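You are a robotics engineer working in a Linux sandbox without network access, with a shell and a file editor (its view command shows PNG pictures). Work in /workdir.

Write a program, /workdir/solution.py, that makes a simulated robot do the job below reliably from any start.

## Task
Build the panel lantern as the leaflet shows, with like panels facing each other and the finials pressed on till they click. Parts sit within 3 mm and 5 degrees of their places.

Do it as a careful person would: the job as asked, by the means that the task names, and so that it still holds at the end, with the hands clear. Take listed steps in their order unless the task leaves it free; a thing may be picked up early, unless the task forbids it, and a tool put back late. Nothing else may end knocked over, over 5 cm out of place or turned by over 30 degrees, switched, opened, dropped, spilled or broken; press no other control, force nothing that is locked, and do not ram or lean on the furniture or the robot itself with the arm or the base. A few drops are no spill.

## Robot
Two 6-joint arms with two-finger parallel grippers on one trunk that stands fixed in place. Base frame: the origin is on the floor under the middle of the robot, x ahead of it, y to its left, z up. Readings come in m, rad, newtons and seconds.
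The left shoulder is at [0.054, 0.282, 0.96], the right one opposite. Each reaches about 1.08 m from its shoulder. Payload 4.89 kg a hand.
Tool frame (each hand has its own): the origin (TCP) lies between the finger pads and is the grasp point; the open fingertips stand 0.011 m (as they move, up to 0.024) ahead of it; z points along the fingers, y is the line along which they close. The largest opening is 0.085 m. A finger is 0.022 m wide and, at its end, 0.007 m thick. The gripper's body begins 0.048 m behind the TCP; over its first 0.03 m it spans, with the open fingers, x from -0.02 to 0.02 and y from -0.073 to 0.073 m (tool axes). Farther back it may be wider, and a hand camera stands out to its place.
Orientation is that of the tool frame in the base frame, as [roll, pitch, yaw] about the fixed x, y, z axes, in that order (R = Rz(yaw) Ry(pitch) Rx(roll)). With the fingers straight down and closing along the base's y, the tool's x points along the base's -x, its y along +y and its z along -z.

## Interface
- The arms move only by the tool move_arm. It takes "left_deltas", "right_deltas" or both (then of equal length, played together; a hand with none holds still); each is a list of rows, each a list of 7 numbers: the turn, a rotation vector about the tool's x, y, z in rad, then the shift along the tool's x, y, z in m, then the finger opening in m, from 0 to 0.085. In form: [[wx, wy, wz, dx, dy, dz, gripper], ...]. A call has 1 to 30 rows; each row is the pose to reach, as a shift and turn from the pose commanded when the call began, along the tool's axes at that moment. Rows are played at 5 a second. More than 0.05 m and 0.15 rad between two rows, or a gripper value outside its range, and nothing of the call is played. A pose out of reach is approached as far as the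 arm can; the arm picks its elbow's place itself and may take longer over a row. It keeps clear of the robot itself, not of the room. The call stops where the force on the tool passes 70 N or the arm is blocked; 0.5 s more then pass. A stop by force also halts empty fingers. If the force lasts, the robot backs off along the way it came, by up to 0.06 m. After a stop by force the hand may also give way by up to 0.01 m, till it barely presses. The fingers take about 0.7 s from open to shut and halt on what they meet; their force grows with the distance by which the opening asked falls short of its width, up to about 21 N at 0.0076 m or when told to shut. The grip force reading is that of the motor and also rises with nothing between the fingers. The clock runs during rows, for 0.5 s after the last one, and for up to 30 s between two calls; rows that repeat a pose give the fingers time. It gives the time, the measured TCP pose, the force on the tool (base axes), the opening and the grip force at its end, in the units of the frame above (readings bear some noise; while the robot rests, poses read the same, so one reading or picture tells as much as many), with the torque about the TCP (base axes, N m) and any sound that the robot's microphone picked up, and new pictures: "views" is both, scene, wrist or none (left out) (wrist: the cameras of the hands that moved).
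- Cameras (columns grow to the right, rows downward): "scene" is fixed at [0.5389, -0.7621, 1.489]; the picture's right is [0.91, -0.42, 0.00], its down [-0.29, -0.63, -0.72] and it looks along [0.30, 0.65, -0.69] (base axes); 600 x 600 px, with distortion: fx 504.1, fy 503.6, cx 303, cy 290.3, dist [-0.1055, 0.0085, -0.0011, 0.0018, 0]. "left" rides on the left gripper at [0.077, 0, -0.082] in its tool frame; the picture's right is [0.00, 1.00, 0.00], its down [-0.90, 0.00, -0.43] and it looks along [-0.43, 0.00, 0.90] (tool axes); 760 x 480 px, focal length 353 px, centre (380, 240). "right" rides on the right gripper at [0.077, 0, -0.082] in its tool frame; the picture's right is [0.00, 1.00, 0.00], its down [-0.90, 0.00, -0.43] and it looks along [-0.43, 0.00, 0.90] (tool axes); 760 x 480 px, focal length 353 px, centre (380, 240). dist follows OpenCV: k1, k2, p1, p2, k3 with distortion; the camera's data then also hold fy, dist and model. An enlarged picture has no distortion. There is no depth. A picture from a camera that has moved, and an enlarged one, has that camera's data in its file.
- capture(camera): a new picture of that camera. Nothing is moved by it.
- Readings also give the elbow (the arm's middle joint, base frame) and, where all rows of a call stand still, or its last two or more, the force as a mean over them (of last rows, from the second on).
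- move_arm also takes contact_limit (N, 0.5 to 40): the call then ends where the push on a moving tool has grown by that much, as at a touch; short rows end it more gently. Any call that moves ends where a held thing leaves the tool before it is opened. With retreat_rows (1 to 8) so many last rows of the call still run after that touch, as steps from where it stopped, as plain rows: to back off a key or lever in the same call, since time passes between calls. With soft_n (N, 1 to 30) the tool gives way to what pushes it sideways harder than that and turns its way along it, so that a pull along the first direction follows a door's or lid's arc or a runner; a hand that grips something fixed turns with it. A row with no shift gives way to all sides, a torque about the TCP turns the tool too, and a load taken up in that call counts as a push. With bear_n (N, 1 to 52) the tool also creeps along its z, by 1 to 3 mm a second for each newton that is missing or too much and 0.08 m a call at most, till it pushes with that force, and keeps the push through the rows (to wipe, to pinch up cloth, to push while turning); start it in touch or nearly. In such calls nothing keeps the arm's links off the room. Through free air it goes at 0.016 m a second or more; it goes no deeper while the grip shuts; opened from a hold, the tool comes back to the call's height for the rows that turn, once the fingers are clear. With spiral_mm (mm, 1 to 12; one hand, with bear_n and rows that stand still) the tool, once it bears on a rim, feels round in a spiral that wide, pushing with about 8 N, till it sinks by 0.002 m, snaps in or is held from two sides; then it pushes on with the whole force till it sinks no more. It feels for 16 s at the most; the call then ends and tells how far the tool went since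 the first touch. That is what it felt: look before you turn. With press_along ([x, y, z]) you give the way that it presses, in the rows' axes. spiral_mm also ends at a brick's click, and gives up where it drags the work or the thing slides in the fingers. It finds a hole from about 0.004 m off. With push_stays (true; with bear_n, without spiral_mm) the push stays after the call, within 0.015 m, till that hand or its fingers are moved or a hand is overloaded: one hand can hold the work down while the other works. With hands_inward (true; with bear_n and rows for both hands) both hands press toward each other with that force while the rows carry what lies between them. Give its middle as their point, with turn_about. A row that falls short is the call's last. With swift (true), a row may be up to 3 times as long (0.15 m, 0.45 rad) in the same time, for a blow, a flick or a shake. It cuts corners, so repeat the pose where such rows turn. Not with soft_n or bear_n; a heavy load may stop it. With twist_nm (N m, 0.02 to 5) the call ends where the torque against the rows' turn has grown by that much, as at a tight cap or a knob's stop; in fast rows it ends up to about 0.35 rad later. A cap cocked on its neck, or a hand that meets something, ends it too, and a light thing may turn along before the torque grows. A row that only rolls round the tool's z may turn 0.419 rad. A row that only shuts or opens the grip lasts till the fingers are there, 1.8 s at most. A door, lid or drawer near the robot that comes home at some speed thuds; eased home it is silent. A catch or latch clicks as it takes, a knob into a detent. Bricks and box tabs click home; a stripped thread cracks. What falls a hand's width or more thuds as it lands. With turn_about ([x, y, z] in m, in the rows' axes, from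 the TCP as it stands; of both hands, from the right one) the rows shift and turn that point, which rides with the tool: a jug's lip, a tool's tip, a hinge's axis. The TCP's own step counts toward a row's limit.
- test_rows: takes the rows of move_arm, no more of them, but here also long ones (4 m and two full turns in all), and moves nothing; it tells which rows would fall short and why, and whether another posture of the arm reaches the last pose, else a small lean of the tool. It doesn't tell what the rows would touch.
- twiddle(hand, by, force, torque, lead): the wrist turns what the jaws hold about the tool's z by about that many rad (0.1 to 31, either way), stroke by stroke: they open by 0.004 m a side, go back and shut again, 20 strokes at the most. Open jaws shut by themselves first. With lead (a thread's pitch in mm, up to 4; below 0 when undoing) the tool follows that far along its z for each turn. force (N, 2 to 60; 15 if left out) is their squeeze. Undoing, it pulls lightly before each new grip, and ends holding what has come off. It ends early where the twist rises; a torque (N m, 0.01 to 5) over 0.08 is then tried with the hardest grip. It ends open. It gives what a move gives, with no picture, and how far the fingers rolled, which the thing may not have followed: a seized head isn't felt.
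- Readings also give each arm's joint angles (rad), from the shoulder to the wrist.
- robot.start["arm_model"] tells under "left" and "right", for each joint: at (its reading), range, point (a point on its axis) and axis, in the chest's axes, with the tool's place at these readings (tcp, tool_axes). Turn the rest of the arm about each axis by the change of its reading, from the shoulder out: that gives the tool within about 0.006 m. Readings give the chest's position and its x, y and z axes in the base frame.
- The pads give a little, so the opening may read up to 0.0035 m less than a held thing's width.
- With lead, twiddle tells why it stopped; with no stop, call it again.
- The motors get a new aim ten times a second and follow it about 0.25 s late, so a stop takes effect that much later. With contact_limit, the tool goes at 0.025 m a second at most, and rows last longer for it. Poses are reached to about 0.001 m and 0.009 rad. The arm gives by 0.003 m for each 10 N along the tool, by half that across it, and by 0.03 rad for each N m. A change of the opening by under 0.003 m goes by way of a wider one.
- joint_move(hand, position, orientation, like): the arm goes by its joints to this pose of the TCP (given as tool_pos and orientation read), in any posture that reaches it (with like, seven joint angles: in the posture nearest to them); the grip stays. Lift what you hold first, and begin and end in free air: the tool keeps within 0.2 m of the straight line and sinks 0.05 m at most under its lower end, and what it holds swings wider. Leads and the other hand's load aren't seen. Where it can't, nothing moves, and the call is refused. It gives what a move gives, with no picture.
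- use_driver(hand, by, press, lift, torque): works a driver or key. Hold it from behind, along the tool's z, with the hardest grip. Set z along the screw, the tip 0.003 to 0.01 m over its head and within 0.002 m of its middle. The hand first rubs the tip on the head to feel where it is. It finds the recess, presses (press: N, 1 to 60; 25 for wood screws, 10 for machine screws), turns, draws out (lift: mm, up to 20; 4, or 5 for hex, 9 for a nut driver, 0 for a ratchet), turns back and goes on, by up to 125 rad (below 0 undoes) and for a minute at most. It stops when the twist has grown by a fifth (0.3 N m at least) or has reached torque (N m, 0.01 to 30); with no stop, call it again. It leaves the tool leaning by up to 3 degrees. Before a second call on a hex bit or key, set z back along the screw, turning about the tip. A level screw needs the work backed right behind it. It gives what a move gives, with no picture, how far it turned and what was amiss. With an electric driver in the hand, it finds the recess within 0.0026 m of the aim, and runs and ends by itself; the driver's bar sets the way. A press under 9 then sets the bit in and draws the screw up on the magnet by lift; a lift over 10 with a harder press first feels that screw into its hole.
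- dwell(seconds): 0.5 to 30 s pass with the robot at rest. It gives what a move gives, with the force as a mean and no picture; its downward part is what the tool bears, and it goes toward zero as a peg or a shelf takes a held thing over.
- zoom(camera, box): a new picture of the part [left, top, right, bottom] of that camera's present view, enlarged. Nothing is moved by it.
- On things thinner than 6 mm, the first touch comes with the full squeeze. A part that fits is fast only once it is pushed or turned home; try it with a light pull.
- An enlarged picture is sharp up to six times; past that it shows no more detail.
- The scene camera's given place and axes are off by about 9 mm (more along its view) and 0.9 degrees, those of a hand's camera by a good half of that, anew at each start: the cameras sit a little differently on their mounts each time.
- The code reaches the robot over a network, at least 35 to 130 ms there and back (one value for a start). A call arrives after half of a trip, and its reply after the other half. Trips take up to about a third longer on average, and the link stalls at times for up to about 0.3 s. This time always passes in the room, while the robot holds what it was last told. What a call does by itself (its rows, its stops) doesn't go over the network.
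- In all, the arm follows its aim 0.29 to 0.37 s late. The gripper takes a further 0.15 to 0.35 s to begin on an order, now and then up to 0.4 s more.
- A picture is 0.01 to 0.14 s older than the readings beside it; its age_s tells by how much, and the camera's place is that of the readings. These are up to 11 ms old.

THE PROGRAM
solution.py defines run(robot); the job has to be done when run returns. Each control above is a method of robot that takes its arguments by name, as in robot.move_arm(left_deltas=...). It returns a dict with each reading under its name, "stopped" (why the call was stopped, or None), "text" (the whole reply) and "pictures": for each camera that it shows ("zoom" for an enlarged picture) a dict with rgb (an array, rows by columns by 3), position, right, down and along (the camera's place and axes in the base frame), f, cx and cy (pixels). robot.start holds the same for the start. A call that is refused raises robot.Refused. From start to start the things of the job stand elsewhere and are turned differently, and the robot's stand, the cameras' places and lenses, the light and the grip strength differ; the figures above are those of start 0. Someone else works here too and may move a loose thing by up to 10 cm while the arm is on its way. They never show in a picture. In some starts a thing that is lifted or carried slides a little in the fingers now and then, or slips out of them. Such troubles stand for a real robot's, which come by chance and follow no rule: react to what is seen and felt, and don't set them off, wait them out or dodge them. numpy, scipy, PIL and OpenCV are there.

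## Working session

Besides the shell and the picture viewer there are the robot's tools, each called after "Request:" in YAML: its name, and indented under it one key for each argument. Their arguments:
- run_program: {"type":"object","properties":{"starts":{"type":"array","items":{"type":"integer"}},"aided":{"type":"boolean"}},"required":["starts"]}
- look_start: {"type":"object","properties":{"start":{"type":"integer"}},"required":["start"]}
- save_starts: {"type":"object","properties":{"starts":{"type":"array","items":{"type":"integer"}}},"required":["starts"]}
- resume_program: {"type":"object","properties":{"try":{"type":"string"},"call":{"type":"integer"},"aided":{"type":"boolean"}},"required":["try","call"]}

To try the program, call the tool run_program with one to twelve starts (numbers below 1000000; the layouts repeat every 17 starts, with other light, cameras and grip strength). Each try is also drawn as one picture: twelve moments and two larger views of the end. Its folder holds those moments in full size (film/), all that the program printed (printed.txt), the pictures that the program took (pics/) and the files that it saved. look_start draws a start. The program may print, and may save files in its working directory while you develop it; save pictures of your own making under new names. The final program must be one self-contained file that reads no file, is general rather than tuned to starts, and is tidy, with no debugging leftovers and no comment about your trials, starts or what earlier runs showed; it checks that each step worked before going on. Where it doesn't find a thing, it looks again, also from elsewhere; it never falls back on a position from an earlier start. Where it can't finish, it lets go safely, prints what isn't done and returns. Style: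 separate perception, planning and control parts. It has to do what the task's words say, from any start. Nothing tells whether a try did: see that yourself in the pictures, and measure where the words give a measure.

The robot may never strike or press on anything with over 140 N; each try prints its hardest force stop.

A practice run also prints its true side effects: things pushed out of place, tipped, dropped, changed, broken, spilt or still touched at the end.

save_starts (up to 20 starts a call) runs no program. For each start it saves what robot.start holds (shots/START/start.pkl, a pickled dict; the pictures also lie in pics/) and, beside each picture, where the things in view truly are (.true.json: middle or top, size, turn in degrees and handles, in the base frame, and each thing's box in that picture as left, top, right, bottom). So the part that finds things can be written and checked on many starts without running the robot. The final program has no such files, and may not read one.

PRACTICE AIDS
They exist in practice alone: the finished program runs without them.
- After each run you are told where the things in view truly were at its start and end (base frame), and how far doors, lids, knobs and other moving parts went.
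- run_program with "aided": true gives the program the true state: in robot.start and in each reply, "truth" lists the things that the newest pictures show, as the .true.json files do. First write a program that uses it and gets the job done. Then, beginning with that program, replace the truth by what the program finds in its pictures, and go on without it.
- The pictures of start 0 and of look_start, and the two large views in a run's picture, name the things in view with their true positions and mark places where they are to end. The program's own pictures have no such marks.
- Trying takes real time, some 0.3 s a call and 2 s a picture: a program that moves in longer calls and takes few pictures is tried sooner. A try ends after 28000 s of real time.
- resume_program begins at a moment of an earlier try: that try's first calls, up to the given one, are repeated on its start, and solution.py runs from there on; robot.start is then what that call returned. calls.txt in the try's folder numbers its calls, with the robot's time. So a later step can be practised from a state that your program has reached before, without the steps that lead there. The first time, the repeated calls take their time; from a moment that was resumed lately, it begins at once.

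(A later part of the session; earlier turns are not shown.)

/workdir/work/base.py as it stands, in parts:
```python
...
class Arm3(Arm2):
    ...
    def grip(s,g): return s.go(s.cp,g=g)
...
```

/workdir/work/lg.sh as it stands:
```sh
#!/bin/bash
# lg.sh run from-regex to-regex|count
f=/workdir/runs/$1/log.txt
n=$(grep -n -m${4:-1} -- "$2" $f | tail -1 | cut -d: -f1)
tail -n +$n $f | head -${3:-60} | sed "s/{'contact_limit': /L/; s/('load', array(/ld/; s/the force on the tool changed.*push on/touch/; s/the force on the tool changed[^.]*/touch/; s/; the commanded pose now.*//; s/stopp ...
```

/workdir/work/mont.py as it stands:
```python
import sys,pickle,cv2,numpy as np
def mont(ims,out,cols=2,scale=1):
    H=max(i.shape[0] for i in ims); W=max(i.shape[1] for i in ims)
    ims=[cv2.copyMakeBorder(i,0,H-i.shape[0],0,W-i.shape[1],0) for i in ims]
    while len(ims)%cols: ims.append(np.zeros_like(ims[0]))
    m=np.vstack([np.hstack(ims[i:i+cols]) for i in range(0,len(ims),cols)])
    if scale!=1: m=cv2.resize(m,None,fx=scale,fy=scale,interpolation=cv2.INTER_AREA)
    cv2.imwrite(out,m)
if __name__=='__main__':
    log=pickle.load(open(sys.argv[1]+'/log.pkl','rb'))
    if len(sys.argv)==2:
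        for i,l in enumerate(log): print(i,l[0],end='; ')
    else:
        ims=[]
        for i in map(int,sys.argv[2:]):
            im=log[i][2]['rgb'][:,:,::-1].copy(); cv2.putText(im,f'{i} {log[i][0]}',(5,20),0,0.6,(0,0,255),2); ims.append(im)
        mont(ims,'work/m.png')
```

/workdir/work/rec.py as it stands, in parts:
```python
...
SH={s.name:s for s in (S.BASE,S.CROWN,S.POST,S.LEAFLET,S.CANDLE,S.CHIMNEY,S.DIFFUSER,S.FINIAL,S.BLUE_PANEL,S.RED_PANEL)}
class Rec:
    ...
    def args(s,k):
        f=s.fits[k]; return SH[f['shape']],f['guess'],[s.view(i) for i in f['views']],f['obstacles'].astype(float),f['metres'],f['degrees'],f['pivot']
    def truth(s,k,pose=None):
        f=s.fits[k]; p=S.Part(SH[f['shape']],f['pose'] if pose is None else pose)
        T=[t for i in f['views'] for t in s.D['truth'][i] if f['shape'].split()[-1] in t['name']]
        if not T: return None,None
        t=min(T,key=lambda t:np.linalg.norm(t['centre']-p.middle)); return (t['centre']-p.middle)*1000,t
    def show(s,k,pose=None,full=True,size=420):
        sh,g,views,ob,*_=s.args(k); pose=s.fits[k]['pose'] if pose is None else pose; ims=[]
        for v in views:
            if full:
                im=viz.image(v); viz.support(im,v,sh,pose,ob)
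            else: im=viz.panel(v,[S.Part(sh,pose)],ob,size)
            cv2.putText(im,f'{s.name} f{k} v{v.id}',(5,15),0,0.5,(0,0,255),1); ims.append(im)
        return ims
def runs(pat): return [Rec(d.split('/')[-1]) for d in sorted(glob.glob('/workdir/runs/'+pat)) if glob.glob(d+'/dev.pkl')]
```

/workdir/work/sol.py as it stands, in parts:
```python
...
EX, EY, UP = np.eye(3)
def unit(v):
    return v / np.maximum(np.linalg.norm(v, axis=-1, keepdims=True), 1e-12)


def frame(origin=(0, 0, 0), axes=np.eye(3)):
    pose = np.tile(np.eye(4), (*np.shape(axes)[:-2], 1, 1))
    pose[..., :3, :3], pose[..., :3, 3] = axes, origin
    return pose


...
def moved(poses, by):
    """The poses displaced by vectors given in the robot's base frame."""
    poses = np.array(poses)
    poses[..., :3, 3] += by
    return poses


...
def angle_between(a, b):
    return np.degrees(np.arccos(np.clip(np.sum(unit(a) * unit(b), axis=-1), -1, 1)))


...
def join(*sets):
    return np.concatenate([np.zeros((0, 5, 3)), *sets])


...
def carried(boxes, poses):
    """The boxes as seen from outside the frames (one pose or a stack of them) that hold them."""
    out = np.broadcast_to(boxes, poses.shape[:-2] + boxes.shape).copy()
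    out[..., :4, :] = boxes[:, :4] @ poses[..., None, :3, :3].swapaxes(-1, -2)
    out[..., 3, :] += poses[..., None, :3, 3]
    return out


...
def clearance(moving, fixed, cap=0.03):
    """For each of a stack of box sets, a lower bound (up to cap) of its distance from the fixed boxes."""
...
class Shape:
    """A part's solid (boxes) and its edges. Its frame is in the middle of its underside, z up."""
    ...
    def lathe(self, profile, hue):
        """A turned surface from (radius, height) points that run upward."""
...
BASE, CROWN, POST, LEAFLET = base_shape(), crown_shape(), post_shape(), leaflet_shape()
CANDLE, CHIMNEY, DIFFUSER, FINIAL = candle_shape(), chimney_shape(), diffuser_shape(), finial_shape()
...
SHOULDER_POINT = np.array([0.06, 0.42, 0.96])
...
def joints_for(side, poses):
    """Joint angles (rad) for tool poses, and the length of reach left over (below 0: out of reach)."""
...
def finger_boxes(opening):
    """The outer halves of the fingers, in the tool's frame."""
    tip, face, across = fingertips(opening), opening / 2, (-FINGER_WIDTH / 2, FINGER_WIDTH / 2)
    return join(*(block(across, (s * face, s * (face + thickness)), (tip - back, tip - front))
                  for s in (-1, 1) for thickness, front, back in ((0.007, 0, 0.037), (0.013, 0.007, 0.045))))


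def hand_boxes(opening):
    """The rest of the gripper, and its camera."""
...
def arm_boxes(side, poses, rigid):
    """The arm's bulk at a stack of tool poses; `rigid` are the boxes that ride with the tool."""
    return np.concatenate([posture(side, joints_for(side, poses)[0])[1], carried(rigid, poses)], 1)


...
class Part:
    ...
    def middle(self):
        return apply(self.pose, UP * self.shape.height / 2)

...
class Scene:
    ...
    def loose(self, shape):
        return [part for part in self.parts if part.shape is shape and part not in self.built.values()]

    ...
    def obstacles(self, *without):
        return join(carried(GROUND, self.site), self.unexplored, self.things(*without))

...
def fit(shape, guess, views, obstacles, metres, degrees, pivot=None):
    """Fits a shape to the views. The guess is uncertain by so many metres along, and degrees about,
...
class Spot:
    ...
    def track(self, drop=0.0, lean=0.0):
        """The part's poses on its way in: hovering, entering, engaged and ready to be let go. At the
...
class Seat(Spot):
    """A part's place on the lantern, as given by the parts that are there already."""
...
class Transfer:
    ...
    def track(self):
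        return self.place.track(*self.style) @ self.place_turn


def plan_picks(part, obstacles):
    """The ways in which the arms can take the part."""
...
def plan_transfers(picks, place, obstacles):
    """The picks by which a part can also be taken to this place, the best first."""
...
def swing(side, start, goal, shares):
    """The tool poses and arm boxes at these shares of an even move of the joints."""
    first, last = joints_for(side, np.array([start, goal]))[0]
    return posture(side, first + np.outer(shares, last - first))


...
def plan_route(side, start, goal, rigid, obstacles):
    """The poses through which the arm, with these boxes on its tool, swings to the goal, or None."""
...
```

View /workdir/work/m.png

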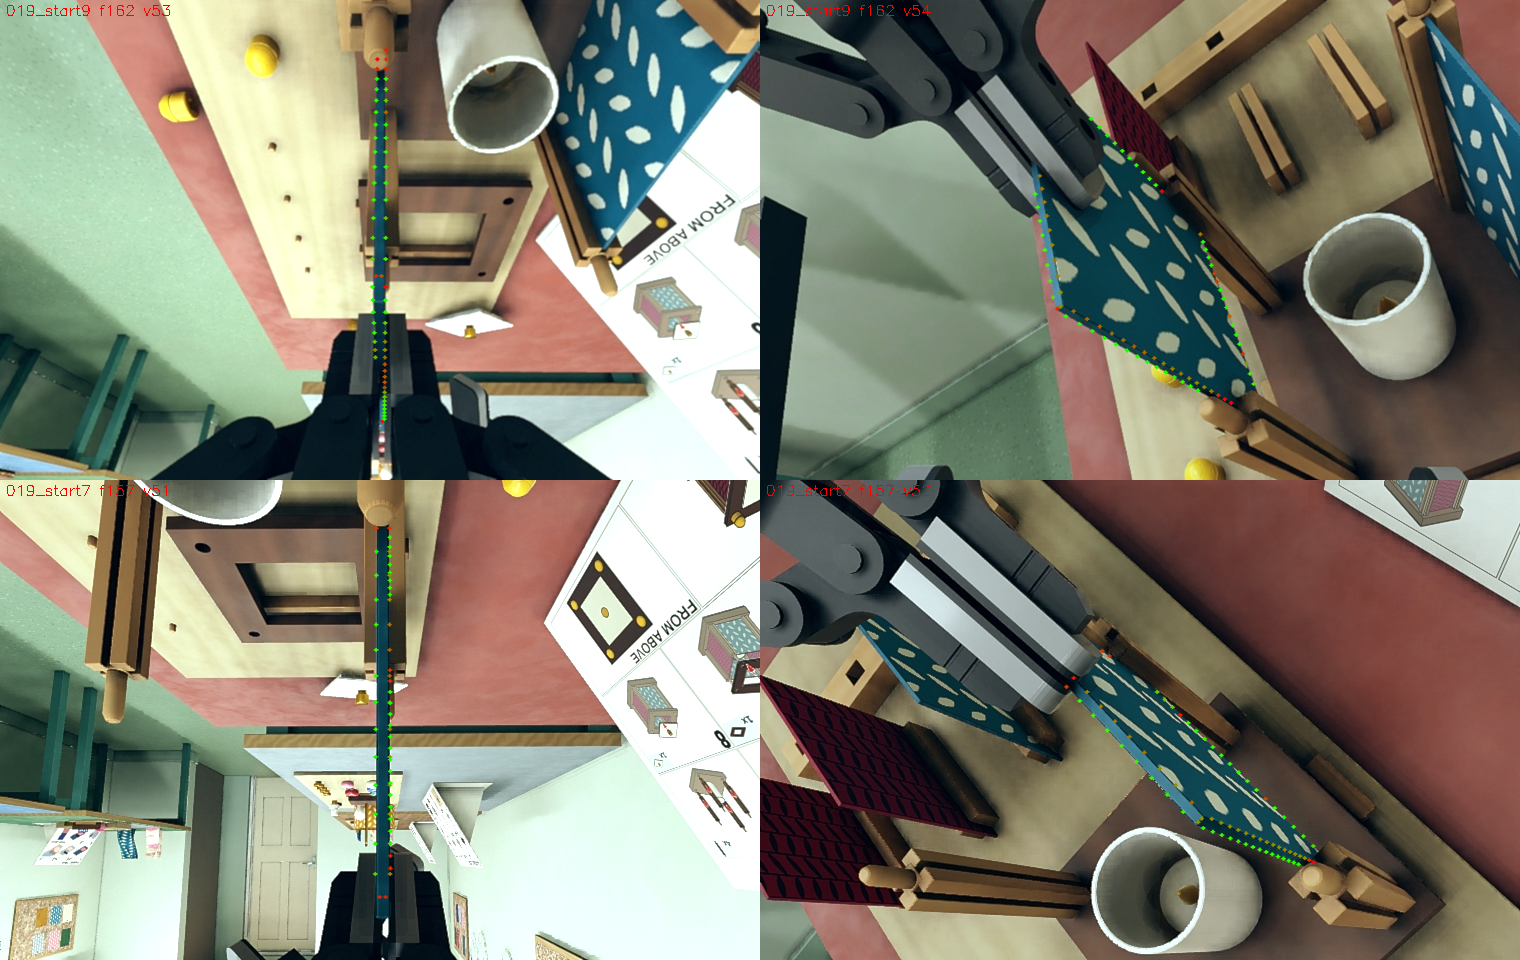

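```bash
cd /workdir/work; cat > t_err.py <<'E'
import sys,collections
from rec import *
R=runs(sys.argv[1]+'_*'); G=collections.defaultdict(list)
for r in R:
    E=[r.truth(k)[0] for k,f in enumerate(r.fits) if f['who']=='measure' and f['shape']=='post' and np.ndim(f['metres'])==0 and f['score']>0.6]
    E=[e for e in E if e is not None and np.linalg.norm(e)<4]
    if len(E)<4: continue
    off=np.mean(E,0); print(r.name,off,np.std(E,0),len(E)); last=None
    for k,f in enumerate(r.fits):
        if f['who'] in('confirm',): last='pick'
        if f['who'] in ('measure','confirm','carry_out') and f['shape']!='base':
            e=r.truth(k)[0]
            if e is None: continue
            held=f['who']=='measure' and f['pivot'] is not None
            kind=('held1' if last=='pick' else 'held') if held else f['who']
            if held: last=None
            G[f['shape'].split()[-1],kind].append(np.r_[e-off,r.truth(k,f['guess'])[0]-off,f['score']])
for k in sorted(G):
    a=np.array(G[k]); ok=np.linalg.norm(a[:,:3],axis=1)<6; a=a[ok]
    print('%-9s%-10s'%k,len(a),(~ok).sum(),'fit mean',a[:,:3].mean(0),'sd',a[:,:3].std(0).round(2),'guess mean',a[:,3:6].mean(0),'sd',a[:,3:6].std(0),'score %.2f min %.2f'%(a[:,6].mean(),a[:,6].min()))
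E
python3 t_err.py 019
```

```text
019_start1 [-0.7 -0.5  1.6] [0.4 0.4 0.3] 24
019_start10 [-0.1  0.5  1.8] [0.4 0.4 0.2] 24
019_start13 [-0.2 -0.6  1.9] [0.3 1.1 0.3] 22
019_start16 [-0.4  0.   1.6] [0.3 0.6 0.3] 26
019_start2 [ 0.  -0.6  1.7] [0.5 0.3 0.2] 32
019_start3 [0.2 0.4 1.7] [0.3 0.5 0.2] 24
019_start6 [-0.8 -0.2  1.5] [0.3 0.3 0.4] 24
019_start7 [0.4 0.4 1.6] [0.4 0.6 0.3] 66
019_start8 [ 0.8 -0.2  2. ] [0.4 0.4 0.4] 23
019_start9 [0.4 0.4 1.4] [0.7 0.9 0.5] 27
candle   carry_out  10 0 fit mean [-0.   0.2 -2. ] sd [0.3 0.4 0.2] guess mean [ 0.2  0.3 -0.7] sd [0.5 0.4 0.2] score 0.71 min 0.60
candle   confirm    10 0 fit mean [ 0.2  0.3 -2. ] sd [0.3 0.5 0.5] guess mean [ 0.2  0.  -2.1] sd [0.4 0.5 0.7] score 0.78 min 0.73
candle   held1      10 0 fit mean [ 0.   0.1 -1.5] sd [0.3 0.4 0.4] guess mean [ 0.   0.1 -1.8] sd [0.6 0.8 0.7] score 0.57 min 0.51
chimney  carry_out  10 0 fit mean [ 0.1 -0.  -0.8] sd [0.4 0.4 0.1] guess mean [-0.1  0.1 -0.6] sd [0.7 0.5 0.1] score 0.72 min 0.64
chimney  confirm    10 0 fit mean [ 0.4  0.4 -0.7] sd [0.4 0.2 0.2] guess mean [ 0.2  0.3 -0.6] sd [0.3 0.3 0.3] score 0.79 min 0.72
chimney  held1      10 0 fit mean [ 0.   0.2 -0.4] sd [0.5 0.4 0.4] guess mean [ 0.2  0.5 -0.6] sd [0.6 0.4 0.8] score 0.56 min 0.46
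crown    carry_out  53 0 fit mean [-0.   0.1 -0.2] sd [0.6 0.5 0.4] guess mean [ 0.   0.  -0.2] sd [0.6 0.5 0.3] score 0.77 min 0.62
crown    confirm    9 0 fit mean [ 0.1  0.5 -0.2] sd [0.4 0.2 0.2] guess mean [ 0.1  0.5 -0.2] sd [0.2 0.2 0.2] score 0.77 min 0.74
crown    held1      9 0 fit mean [ 0.2  0.  -0.3] sd [0.6 0.4 0.3] guess mean [-0.   0.3 -1. ] sd [0.9 0.8 1.2] score 0.76 min 0.71
crown    measure    45 0 fit mean [-0.   0.1 -0.2] sd [0.6 0.6 0.3] guess mean [ 0.1  0.1 -0.2] sd [0.6 0.5 0.4] score 0.74 min 0.62
diffuser carry_out  9 0 fit mean [0.3 0.2 0.2] sd [0.6 0.4 0.2] guess mean [0.3 0.7 1.4] sd [1.  0.6 0.2] score 0.68 min 0.52
diffuser confirm    10 1 fit mean [0.5 0.2 0.3] sd [0.5 0.4 0.5] guess mean [0.1 0.4 0.7] sd [0.3 0.3 0.4] score 0.81 min 0.79
diffuser held       1 0 fit mean [0.4 0.1 0.7] sd [0. 0. 0.] guess mean [0.7 0.2 0.9] sd [0. 0. 0.] score 0.43 min 0.43
diffuser held1      9 0 fit mean [0.2 0.2 0.6] sd [0.5 0.3 0.4] guess mean [0.5 0.3 0.4] sd [0.7 0.9 0.8] score 0.54 min 0.46
finial   carry_out  37 0 fit mean [-0.  -0.1 -0.3] sd [0.6 0.5 0.7] guess mean [ 0.  -0.1  0.3] sd [0.5 0.7 0.5] score 0.63 min 0.49
finial   confirm    37 0 fit mean [-0.4  0.3 -0.2] sd [0.5 0.9 0.3] guess mean [ 0.1  0.2 -0.7] sd [0.4 0.3 0.4] score 0.74 min 0.60
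finial   held       1 0 fit mean [-0.3 -0.3 -0.2] sd [0. 0. 0.] guess mean [-0.  -0.9  0.8] sd [0. 0. 0.] score 0.35 min 0.35
finial   held1      37 0 fit mean [-0.2  0.  -0.6] sd [0.8 0.6 0.6] guess mean [-0.8  0.2  0.2] sd [1.2 0.9 0.9] score 0.43 min 0.33
panel    carry_out  38 0 fit mean [ 0.1 -0.  -0.5] sd [0.6 0.6 0.7] guess mean [-0.   0.1 -0.5] sd [0.8 0.7 0.3] score 0.68 min 0.56
panel    confirm    40 0 fit mean [ 0.   0.3 -0.5] sd [0.6 0.5 0.5] guess mean [-0.1  0.3 -0.6] sd [0.5 0.3 0.5] score 0.72 min 0.60
panel    held       58 22 fit mean [-0.   0.  -0.4] sd [0.6 0.9 0.8] guess mean [-0.   0.3 -1. ] sd [0.6 2.2 2.1] score 0.67 min 0.59
panel    held1      37 3 fit mean [ 0.1  0.1 -0.6] sd [0.7 0.8 0.4] guess mean [-0.   0.1 -0.4] sd [1.2 0.9 1.6] score 0.69 min 0.60
post     carry_out  40 0 fit mean [ 0.2  0.1 -0.4] sd [0.4 0.5 0.3] guess mean [ 0.3  0.  -0.1] sd [0.3 0.5 0.2] score 0.75 min 0.69
post     confirm    41 0 fit mean [-0.2  0.5  0. ] sd [0.5 0.5 0.2] guess mean [-0.3  0.4 -0.2] sd [0.4 0.3 0.2] score 0.74 min 0.66
post     held       4 1 fit mean [ 0.3 -0.2 -2.5] sd [0.5 0.3 2. ] guess mean [ 0.6 -0.  -6.4] sd [0.8 0.4 3.4] score 0.72 min 0.68
post     held1      39 2 fit mean [ 0.1  0.1 -0.8] sd [0.5 0.4 0.6] guess mean [-0.  -0.  -0.6] sd [1.1 0.7 1.5] score 0.74 min 0.67
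post     measure    293 14 fit mean [ 0. -0.  0.] sd [0.4 0.6 0.3] guess mean [ 0. -0. -0.] sd [0.5 0.7 0.3] score 0.73 min 0.57
```

```bash
cd /workdir/work; cat > t_sl.py <<'E'
import sys,collections,time
from rec import *
R=runs(sys.argv[1]+'_*'); out=[]
for r in R:
    last=None
    for k,f in enumerate(r.fits):
        if f['who']=='confirm': last='pick'
        if f['who']=='measure' and f['pivot'] is not None and f['shape']!='base' and last=='pick':
            last=None
            sh,g,views,ob,m,d,piv=r.args(k); t0=time.process_time()
            y=piv[:3,1]; down=S.unit(-S.UP+y*y[2])
            F=[S.fit(sh,g,views,ob,(0.0013,0.0005,0.0013),(0.7,1.5,1),piv)]
            F+=[S.fit(sh,S.moved(g,s*down),views,ob,(0.003,0.0005,0.003),(0.7,4,1),piv) for s in (0.002,0.009,0.016,0.023)]
            e=[r.truth(k,x.pose)[0] for x in F]
            if e[0] is None: continue
            b=1+int(np.argmax([x.score for x in F[1:]])); gain=F[b].score-F[0].score; dist=np.linalg.norm((F[b].pose-F[0].pose)[:3,3])*1000
            out.append((sh.name,gain,dist,e[0],e[b]))
            if (gain>0.0 and dist>1.5) or np.linalg.norm(e[0]-[0,0,1.3])>3.5: print(r.name,k,sh.name,' '.join('%.2f/%d'%(x.score,x.count) for x in F),'gain %.3f dist %.1f'%(gain,dist),e[0],e[b],'%.1fs'%(time.process_time()-t0))
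for n in sorted({o[0] for o in out}):
    a=np.array([o[3] for o in out if o[0]==n and abs(o[3][2])<4]); print(n,len(a),a.mean(0),a.std(0).round(2))
E
python3 t_sl.py 019
```

```text
019_start1 196 red panel 0.56/220 0.73/223 0.73/223 0.57/222 0.49/234 gain 0.168 dist 6.1 [-0.4 -0.5 -5.4] [-0.5 -0.4  0.7] 0.9s
019_start12 146 post 0.56/267 0.59/283 0.69/289 0.69/289 0.60/287 gain 0.131 dist 14.0 [  1.1   0.9 -13.1] [1.  0.8 0.9] 1.6s
019_start13 150 finial 0.31/69 0.39/60 0.13/73 0.06/83 0.04/85 gain 0.084 dist 3.1 [-1.2 -1.6  2.5] [0.3 0.5 0.5] 0.7s
019_start13 217 blue panel 0.23/213 0.26/212 0.23/214 0.22/213 0.20/232 gain 0.023 dist 13.5 [-0.6 14.  -0. ] [-0.4  6.6  2.2] 1.4s
019_start16 121 post 0.61/259 0.62/259 0.75/289 0.75/289 0.63/294 gain 0.140 dist 12.2 [ -0.7  -0.1 -11.4] [-0.8 -0.2  0.9] 1.6s
019_start16 130 post 0.64/224 0.67/235 0.75/253 0.75/253 0.62/260 gain 0.106 dist 10.6 [ -0.1  -0.2 -10.1] [-0.2 -0.1  0.5] 1.3s
019_start16 137 post 0.66/244 0.76/257 0.76/259 0.64/273 0.63/268 gain 0.096 dist 6.2 [-1.1  0.1 -5.5] [-0.9  0.2  0.7] 1.3s
019_start16 260 finial 0.41/71 0.47/69 0.47/68 0.15/84 0.13/85 gain 0.066 dist 3.0 [-1.4  1.4  1.9] [0.1 0.1 1.1] 0.7s
019_start2 167 red panel 0.50/244 0.65/244 0.65/244 0.65/244 0.45/262 gain 0.152 dist 8.6 [-0.8 -0.3 -7.4] [-0.7 -0.5  1.2] 1.5s
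019_start2 228 finial 0.36/57 0.41/56 0.13/74 0.12/82 0.07/88 gain 0.046 dist 2.0 [-2.6 -0.5  2.5] [-1.  -0.3  1.5] 0.6s
019_start3 263 finial 0.35/77 0.42/72 0.24/83 0.10/89 0.10/92 gain 0.065 dist 1.6 [-2.4  1.5  2.5] [-1.   0.   1.5] 0.7s
019_start6 119 post 0.69/245 0.69/254 0.52/270 0.52/285 0.51/283 gain 0.006 dist 1.5 [-0.6  0.4  1.1] [-0.6  0.4  2.6] 1.4s
019_start6 196 finial 0.34/54 0.26/61 0.22/79 0.12/77 0.07/83 gain -0.076 dist 2.8 [-4.4 -0.4  2.4] [-6.9 -0.2  3.9] 0.7s
019_start7 149 blue panel 0.60/146 0.69/148 0.54/147 0.48/148 0.45/146 gain 0.082 dist 1.7 [0.9 1.8 1.1] [2.2 1.8 0.5] 1.0s
019_start7 164 blue panel 0.53/192 0.60/194 0.74/196 0.74/196 0.73/196 gain 0.208 dist 14.0 [  0.3   0.2 -12.6] [0.4 0.1 1.3] 1.1s
019_start7 333 finial 0.39/56 0.46/55 0.36/57 0.08/82 0.09/84 gain 0.068 dist 2.0 [-1.8  1.4  1.4] [-0.6  0.6  0.9] 0.7s
019_start9 251 finial 0.38/71 0.42/69 0.32/74 0.09/86 0.11/96 gain 0.036 dist 1.9 [-1.4 -0.2  1.3] [-0.7 -0.3  1.4] 0.6s
blue panel 21 [0.2 0.8 1. ] [0.6 3.2 0.5]
candle 12 [ 0.  -0.   0.2] [0.5 0.6 0.5]
chimney 12 [-0.1  0.1  1.2] [0.4 0.6 0.5]
crown 9 [0.2 0.  1.4] [0.5 0.6 0.3]
diffuser 9 [0.2 0.  2.3] [0.5 0.3 0.4]
finial 38 [-0.7  0.1  1.3] [1.1 0.8 0.7]
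post 45 [0.1 0.1 0.9] [0.5 0.6 0.6]
red panel 16 [-0.2  0.1  1.1] [0.8 0.5 0.3]
```

```bash
cd /workdir/work; python3 -c "
from rec import *
ims=[]
for n,k in (('019_start6',196),('019_start8',257),('019_start3',263),('019_start2',228)):
    r=Rec(n); ims+=r.show(k,full=False,size=340)
mont(ims,'m.png',4)"
```

```text
(no output)
```

View /workdir/work/m.png

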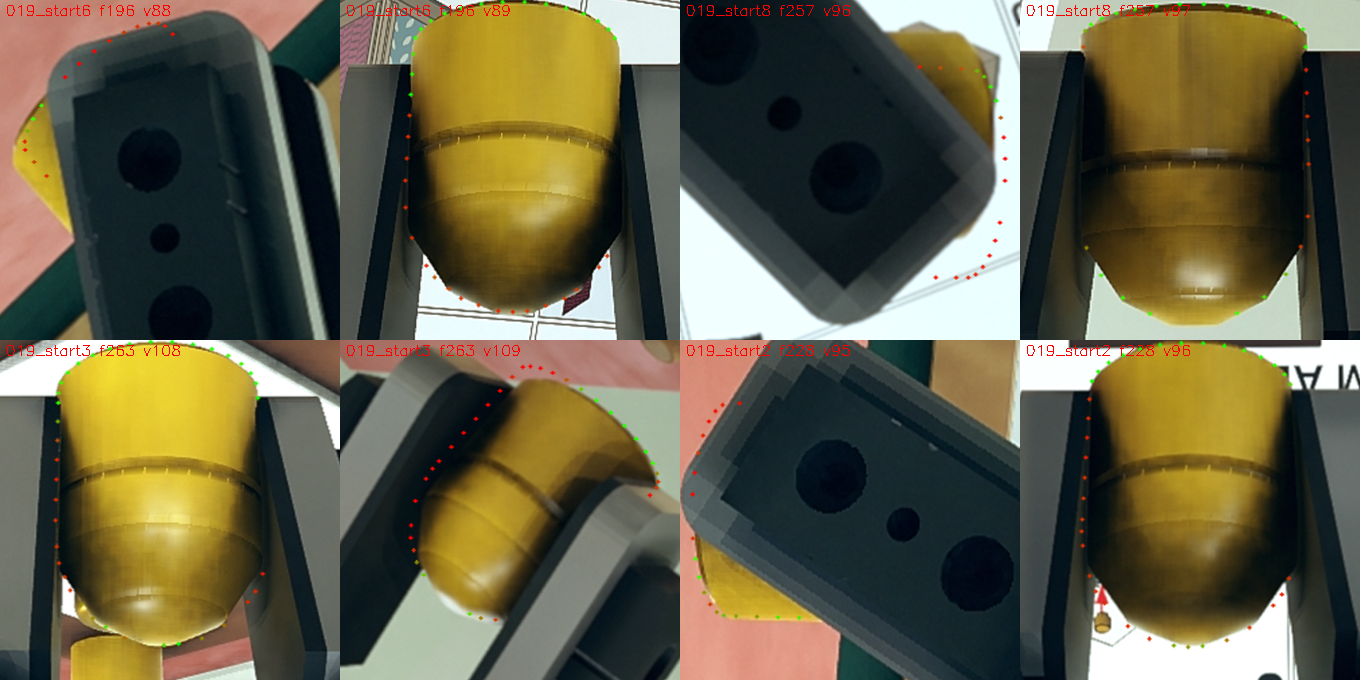

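```bash
cd /workdir/work; cat > t_fin.py <<'E'
from rec import *
from scipy.optimize import minimize
R=runs('019_start[1369]')+runs('019_start10'); A=[]
for r in R:
    for k,f in enumerate(r.fits):
        if f['shape']=='finial' and (f['who']=='carry_out' or f['who']=='confirm' or f['who']=='measure') and f['score']>0.4:
            a=list(r.args(k)); a[1]=f['pose']; A.append(a)
print(len(A)); A=A[::3]
def sh(p):
    r0,h1,r2,h2,r3,h3=np.array(p)/1000
    s=S.Shape('finial',S.GOLD,24,0.002).lathe([(0,0),(r0,0),(r0,h1),(r2,h2),(r3,h3),(0,h3+1e-5)],S.GOLD); s.boxes=S.FINIAL.boxes; return s
def sc(s): return np.mean([S.fit(s,a[1],a[2],a[3],0.0004,0.5,S.frame(S.Part(s,a[1]).middle)).score for a in A])
print(sc(S.FINIAL))
x0=np.array([10,16,6.5,22.5,2.5,24.8])
res=minimize(lambda p:-sc(sh(p)),x0,method='Nelder-Mead',options=dict(maxfev=130,initial_simplex=np.vstack([x0,x0+np.diag([0.15,1,0.6,0.6,0.7,0.3])])))
print(res.x.round(2).tolist(),res.fun)
E
time python3 t_fin.py
```

```text
56
0.6379259283666248
[9.98, 16.7, 6.19, 22.38, 2.49, 24.88] -0.6748652732467946
real	1m51.850s
user	3m31.852s
sys	0m0.741s
```

```bash
cd /workdir/work; cat t_plan.py; cat layouts.py | head -30; ./lg.sh 019_start8 "> find_parts finial" 24 | grep -v "view \|> identify"; ./lg.sh 019_start0 " 186.3 *> insert" 8
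```

```text
import sys,time,numpy as np
sys.path.insert(0,'/workdir/work')
import sol as S
from layouts import layout
np.set_printoptions(suppress=True,precision=3,linewidth=200)
LEAF={0:(177,-142,6),1:(207,-100,3),2:(198,73,1),4:(176,-105,-18),6:(198,-30,-19),7:(203,-83,3),8:(191,-85,2),9:(157,-28,-12),10:(191,-78,13),12:(209,9,0),15:(170,21,14),16:(184,8,9)}
def mkscene(s):
    B,th=layout(s); sc=S.Scene(S.frame(B)); site=sc.site; l=LEAF.get(s%17,(190,0,0))
    sc.parts+=[S.Part(S.CROWN,site@S.CROWN_REST),S.Part(S.LEAFLET,site@S.shift(l[0]/1000,l[1]/1000,S.TABLE_LEVEL)@S.turn(S.UP,l[2]))]+[S.Part(S.POST,site@X) for X in S.POST_RESTS]+[S.Part(sh,site@X) for sh,X in zip((S.RED_PANEL,)*2+(S.BLUE_PANEL,)*2,S.PANEL_RESTS)]
    for t in th:
        sh={'candle':S.CANDLE,'chimney':S.CHIMNEY,'diffuser':S.DIFFUSER,'finial':S.FINIAL}[t['name'].split()[-1]]
        R=S.turn(S.UP,t['yaw'])@S.turn(S.EY,t['tilt']) if t['tilt']>60 else S.turn(S.EY,-t['tilt'])@S.turn(S.UP,t['yaw'])
        sc.parts.append(S.Part(sh,S.frame(t['centre'])@R@S.shift(z=-sh.height/2)))
    return sc
if __name__=='__main__':
  for s in map(int,sys.argv[1:]):
    sc=mkscene(s); t0=time.time(); print(s,end=': ')
    for shape,k in S.BUILD_ORDER:
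        seat=S.Seat(sc,shape,k); how=S.HANDLING[shape]; T=[]
        for part in sorted(sc.loose(shape),key=lambda p:p.pose[0,3] if shape is not S.FINIAL else np.linalg.norm(p.middle-seat.home[:3,3])):
            ob=sc.obstacles(part); op=S.plan_picks(part,ob); T=S.plan_transfers(op,seat,ob)
            if T: break
        if T:
            t=T[0]; rigid=S.join(S.hand_boxes(how.width),S.finger_boxes(how.width),S.carried(shape.boxes,np.linalg.inv(t.grip)))
            r=S.plan_route(t.side,S.moved(t.pick,S.lift_height(part,ob)*S.UP),t.track[0]@t.grip,rigid,ob)
            print('%s%d %s%d%s %.1f%s%s|'%(shape.name[:2],k,t.side[0],round(S.angle_between(t.grip[:3,2],-S.UP)),'^' if t.grip[2,0]>0.01 else '',t.cost,' %s'%(t.style,) if t.style[0] else '','' if r else ' NOROUTE'),end='')
        else: print(shape.name[:3],k,'NOPLAN(%s)|'%','.join({p.side for p in op}),end='')
        part.pose=seat.home; sc.built[shape,k]=part
    print('%.0fs'%(time.time()-t0),flush=True)
import json,glob,numpy as np
def layout(s):
    th={}
    for f in glob.glob(f'/workdir/shots/{s%17}/**/*.true.json',recursive=True):
        for t in json.load(open(f))['things']: th[(t['name'],tuple(t['centre']))]=t
    c=[t for t in th.values() if 'crown' in t['name']][0]['centre']
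    return np.array([c[0]+0.005,c[1]+0.2,0.778]),[t for t in th.values() if t['name'].split()[-1] in('candle','chimney','diffuser','finial')]
if __name__=='__main__':
  for s in range(17):
    B,th=layout(s)
    print(s,'B',np.round(B[:2],3),' '.join('%s(%d,%d,%d%s)'%(t['name'].split()[-1][:3],*np.round((np.array(t['centre'][:2])-B[:2])*1000),round(t['centre'][2]*1000-740),',t%d'%t['tilt'] if t['tilt'] else '') for t in sorted(th,key=lambda t:t['name'])))
 40.7 > find_parts finial 4
 40.7 < identify Fit 0.64 [-126.8 -85.1 -25.8]
 40.7 < identify Fit 0.71 [8.3 -303.5 -26.1]
 40.7 < identify Fit 0.63 [107.3 -57. -37.9]
 40.7 < identify Fit 0.75 [-15.1 -406.3 -25.4]
 40.7 < find_parts finial@[-15. -406. -13.] t0, finial@[8. -303. -14.] t0, finial@[-127. -85. -13.] t1, finial@[107. -57. -26.] t0
 40.7 > search diffuser 1
 40.7 > search chimney 1
 40.7 > search candle 1
 40.7 > search finial 4
 40.7 > clear_the_way
 40.7 > inspect finial@[107. -57. -26.] t0
 69.1 #23 l 22 rows [66.4 -43.6 77.7] e [0.5 -2.1 -0.1] 0.27 F [0.1 -0.1 -0.1] w85.4 sl56 
 72.0 #25 l 8 rows [75.1 -44.4 81.8] e [-0.7 1. -0. ] 0.27 F [-0.5 0.1 0. ] w85.4 sl47 
 72.0 < identify Fit 0.72 [108.2 -58.4 -39.3]
 72.0 < inspect True
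 72.0 > set_aside finial@[108. -58. -27.] t1
 186.3 > insert post@[-85. 299. 87.] t0 left t55 c1.1 (0, 0)
 186.3 > park right
 191.8 #81 r 22 rows [-439.4 -519.2 342.9] e [-0.4 1.1 -0. ] 0.14 F [0. 0.3 -0.2] w69.1 sl239 
 191.8 < park True
 191.8 ! insert Mishap('there is no way to the place of the post')
 191.8 > insert post@[-85. 299. 87.] t0 left t55 c1.1 (0, 0)
 193.5 #82 l 2 rows [-84.1 310.7 145.2] e [1. 0.4 -0.2] 0.46 F [-0.2 0.2 -0.2] w17.8 sl128 ld[-84.4, 298.6, 17.8])) 
 199.6 #83 r 25 rows [-121.3 166.8 158.2] e [-0.9 0.1 0.2] 0.20 F [-0.1 0.1 0.1] w69.1 sl76 
```

```bash
cd /workdir/work; cat > t_r0.py <<'E'
from rec import *
from sol import *
def scene(r):
    sc=Scene(r.site); sc.parts=[sc.base]+[Part(SH[n],p) for n,p in r.D['parts'] if n!='base']; return sc
if __name__=='__main__':
    r=Rec('019_start0'); sc=scene(r); print([(p.shape.name,((p.middle-sc.site[:3,3])*1000).round()) for p in sc.parts if p.shape is LEAFLET])
    part=min(sc.loose(POST),key=lambda p:abs(p.middle[0]-sc.site[0,3]+0.085)); seat=Seat(sc,POST,0); ob=sc.obstacles(part)
    T=plan_transfers(plan_picks(part,ob),seat,ob); t=T[0]; print([(x.side,round(x.cost,2),round(angle_between(x.grip[:3,2],-UP))) for x in T[:6]])
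    rigid=join(hand_boxes(0.018),finger_boxes(0.018),carried(POST.boxes,np.linalg.inv(t.grip)))
    a=moved(t.pick,0.03*UP); b=t.track[0]@t.grip
    print(joints_for('left',np.array([a,b])), clearance(arm_boxes('left',np.array([a,b]),rigid),ob))
    print(plan_route('left',a,b,rigid,ob))
    for up,far in ((0.04, 0), (0.08, 0.015), (0.13, 0.01), (0.13, 0.05), (0.2, 0.08), (0.06, 0.08), (0.16, 0.2)):
        back = unit((SHOULDER_POINT - b[:3, 3]) * [1, 1, 0]); v=moved(b,up*UP+far*back); P,Lk=swing('left',b,v,np.linspace(0,1,9))
        print(up,far,joints_for('left',v)[1].round(3),1000*clearance(np.concatenate([Lk,carried(rigid,P)],1),ob))
    r=Rec('019_start8'); sc=scene(r); sc.parts=[p for p in sc.parts if p.shape in (BASE,LEAFLET) or (p.shape is FINIAL and p.middle[2]<0.8)]; part=sc.parts[-1]; print(part.middle)
    ob=sc.obstacles(part); P=plan_picks(part,ob); print([(x.side,round(x.cost,2),round(angle_between(x.grip[:3,2],-UP))) for x in P])
E
python3 t_r0.py
```

```text
[('leaflet', array([ 177., -142.,  101.]))]
[('left', np.float64(1.08), 55), ('left', np.float64(1.4), 55), ('left', np.float64(1.88), 40), ('left', np.float64(1.96), 40), ('left', np.float64(2.14), 40), ('left', np.float64(2.21), 40)]
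(array([[-0.3,  0.9,  1.1,  1.5,  0.7, -2.2],
       [ 0.4,  1.3,  0.6,  2.8,  1.9,  0.3]]), array([0.1, 0. ])) [0. 0.]
None
0.04 0 0.033 [15. 20. 25. 30. 30. 30. 30. 30. 30.]
0.08 0.015 0.044 [15.  25.1 30.  30.  30.  30.  30.  30.  30. ]
0.13 0.01 0.031 [15. 30. 30. 30. 30. 30. 30. 30. 30.]
0.13 0.05 0.071 [15.  30.  30.  27.6 25.3 24.9 30.  30.  30. ]
0.2 0.08 0.083 [15.  30.  29.9 30.  30.  30.  30.  30.  30. ]
0.06 0.08 0.112 [15.  23.2 26.7 18.8 10.3  4.4  2.3 -3.1  0.1]
0.16 0.2 0.21 [15.  27.5 14.5 13.1 30.  30.  30.  30.  30. ]
[1.  0.  0.8]
[]
```

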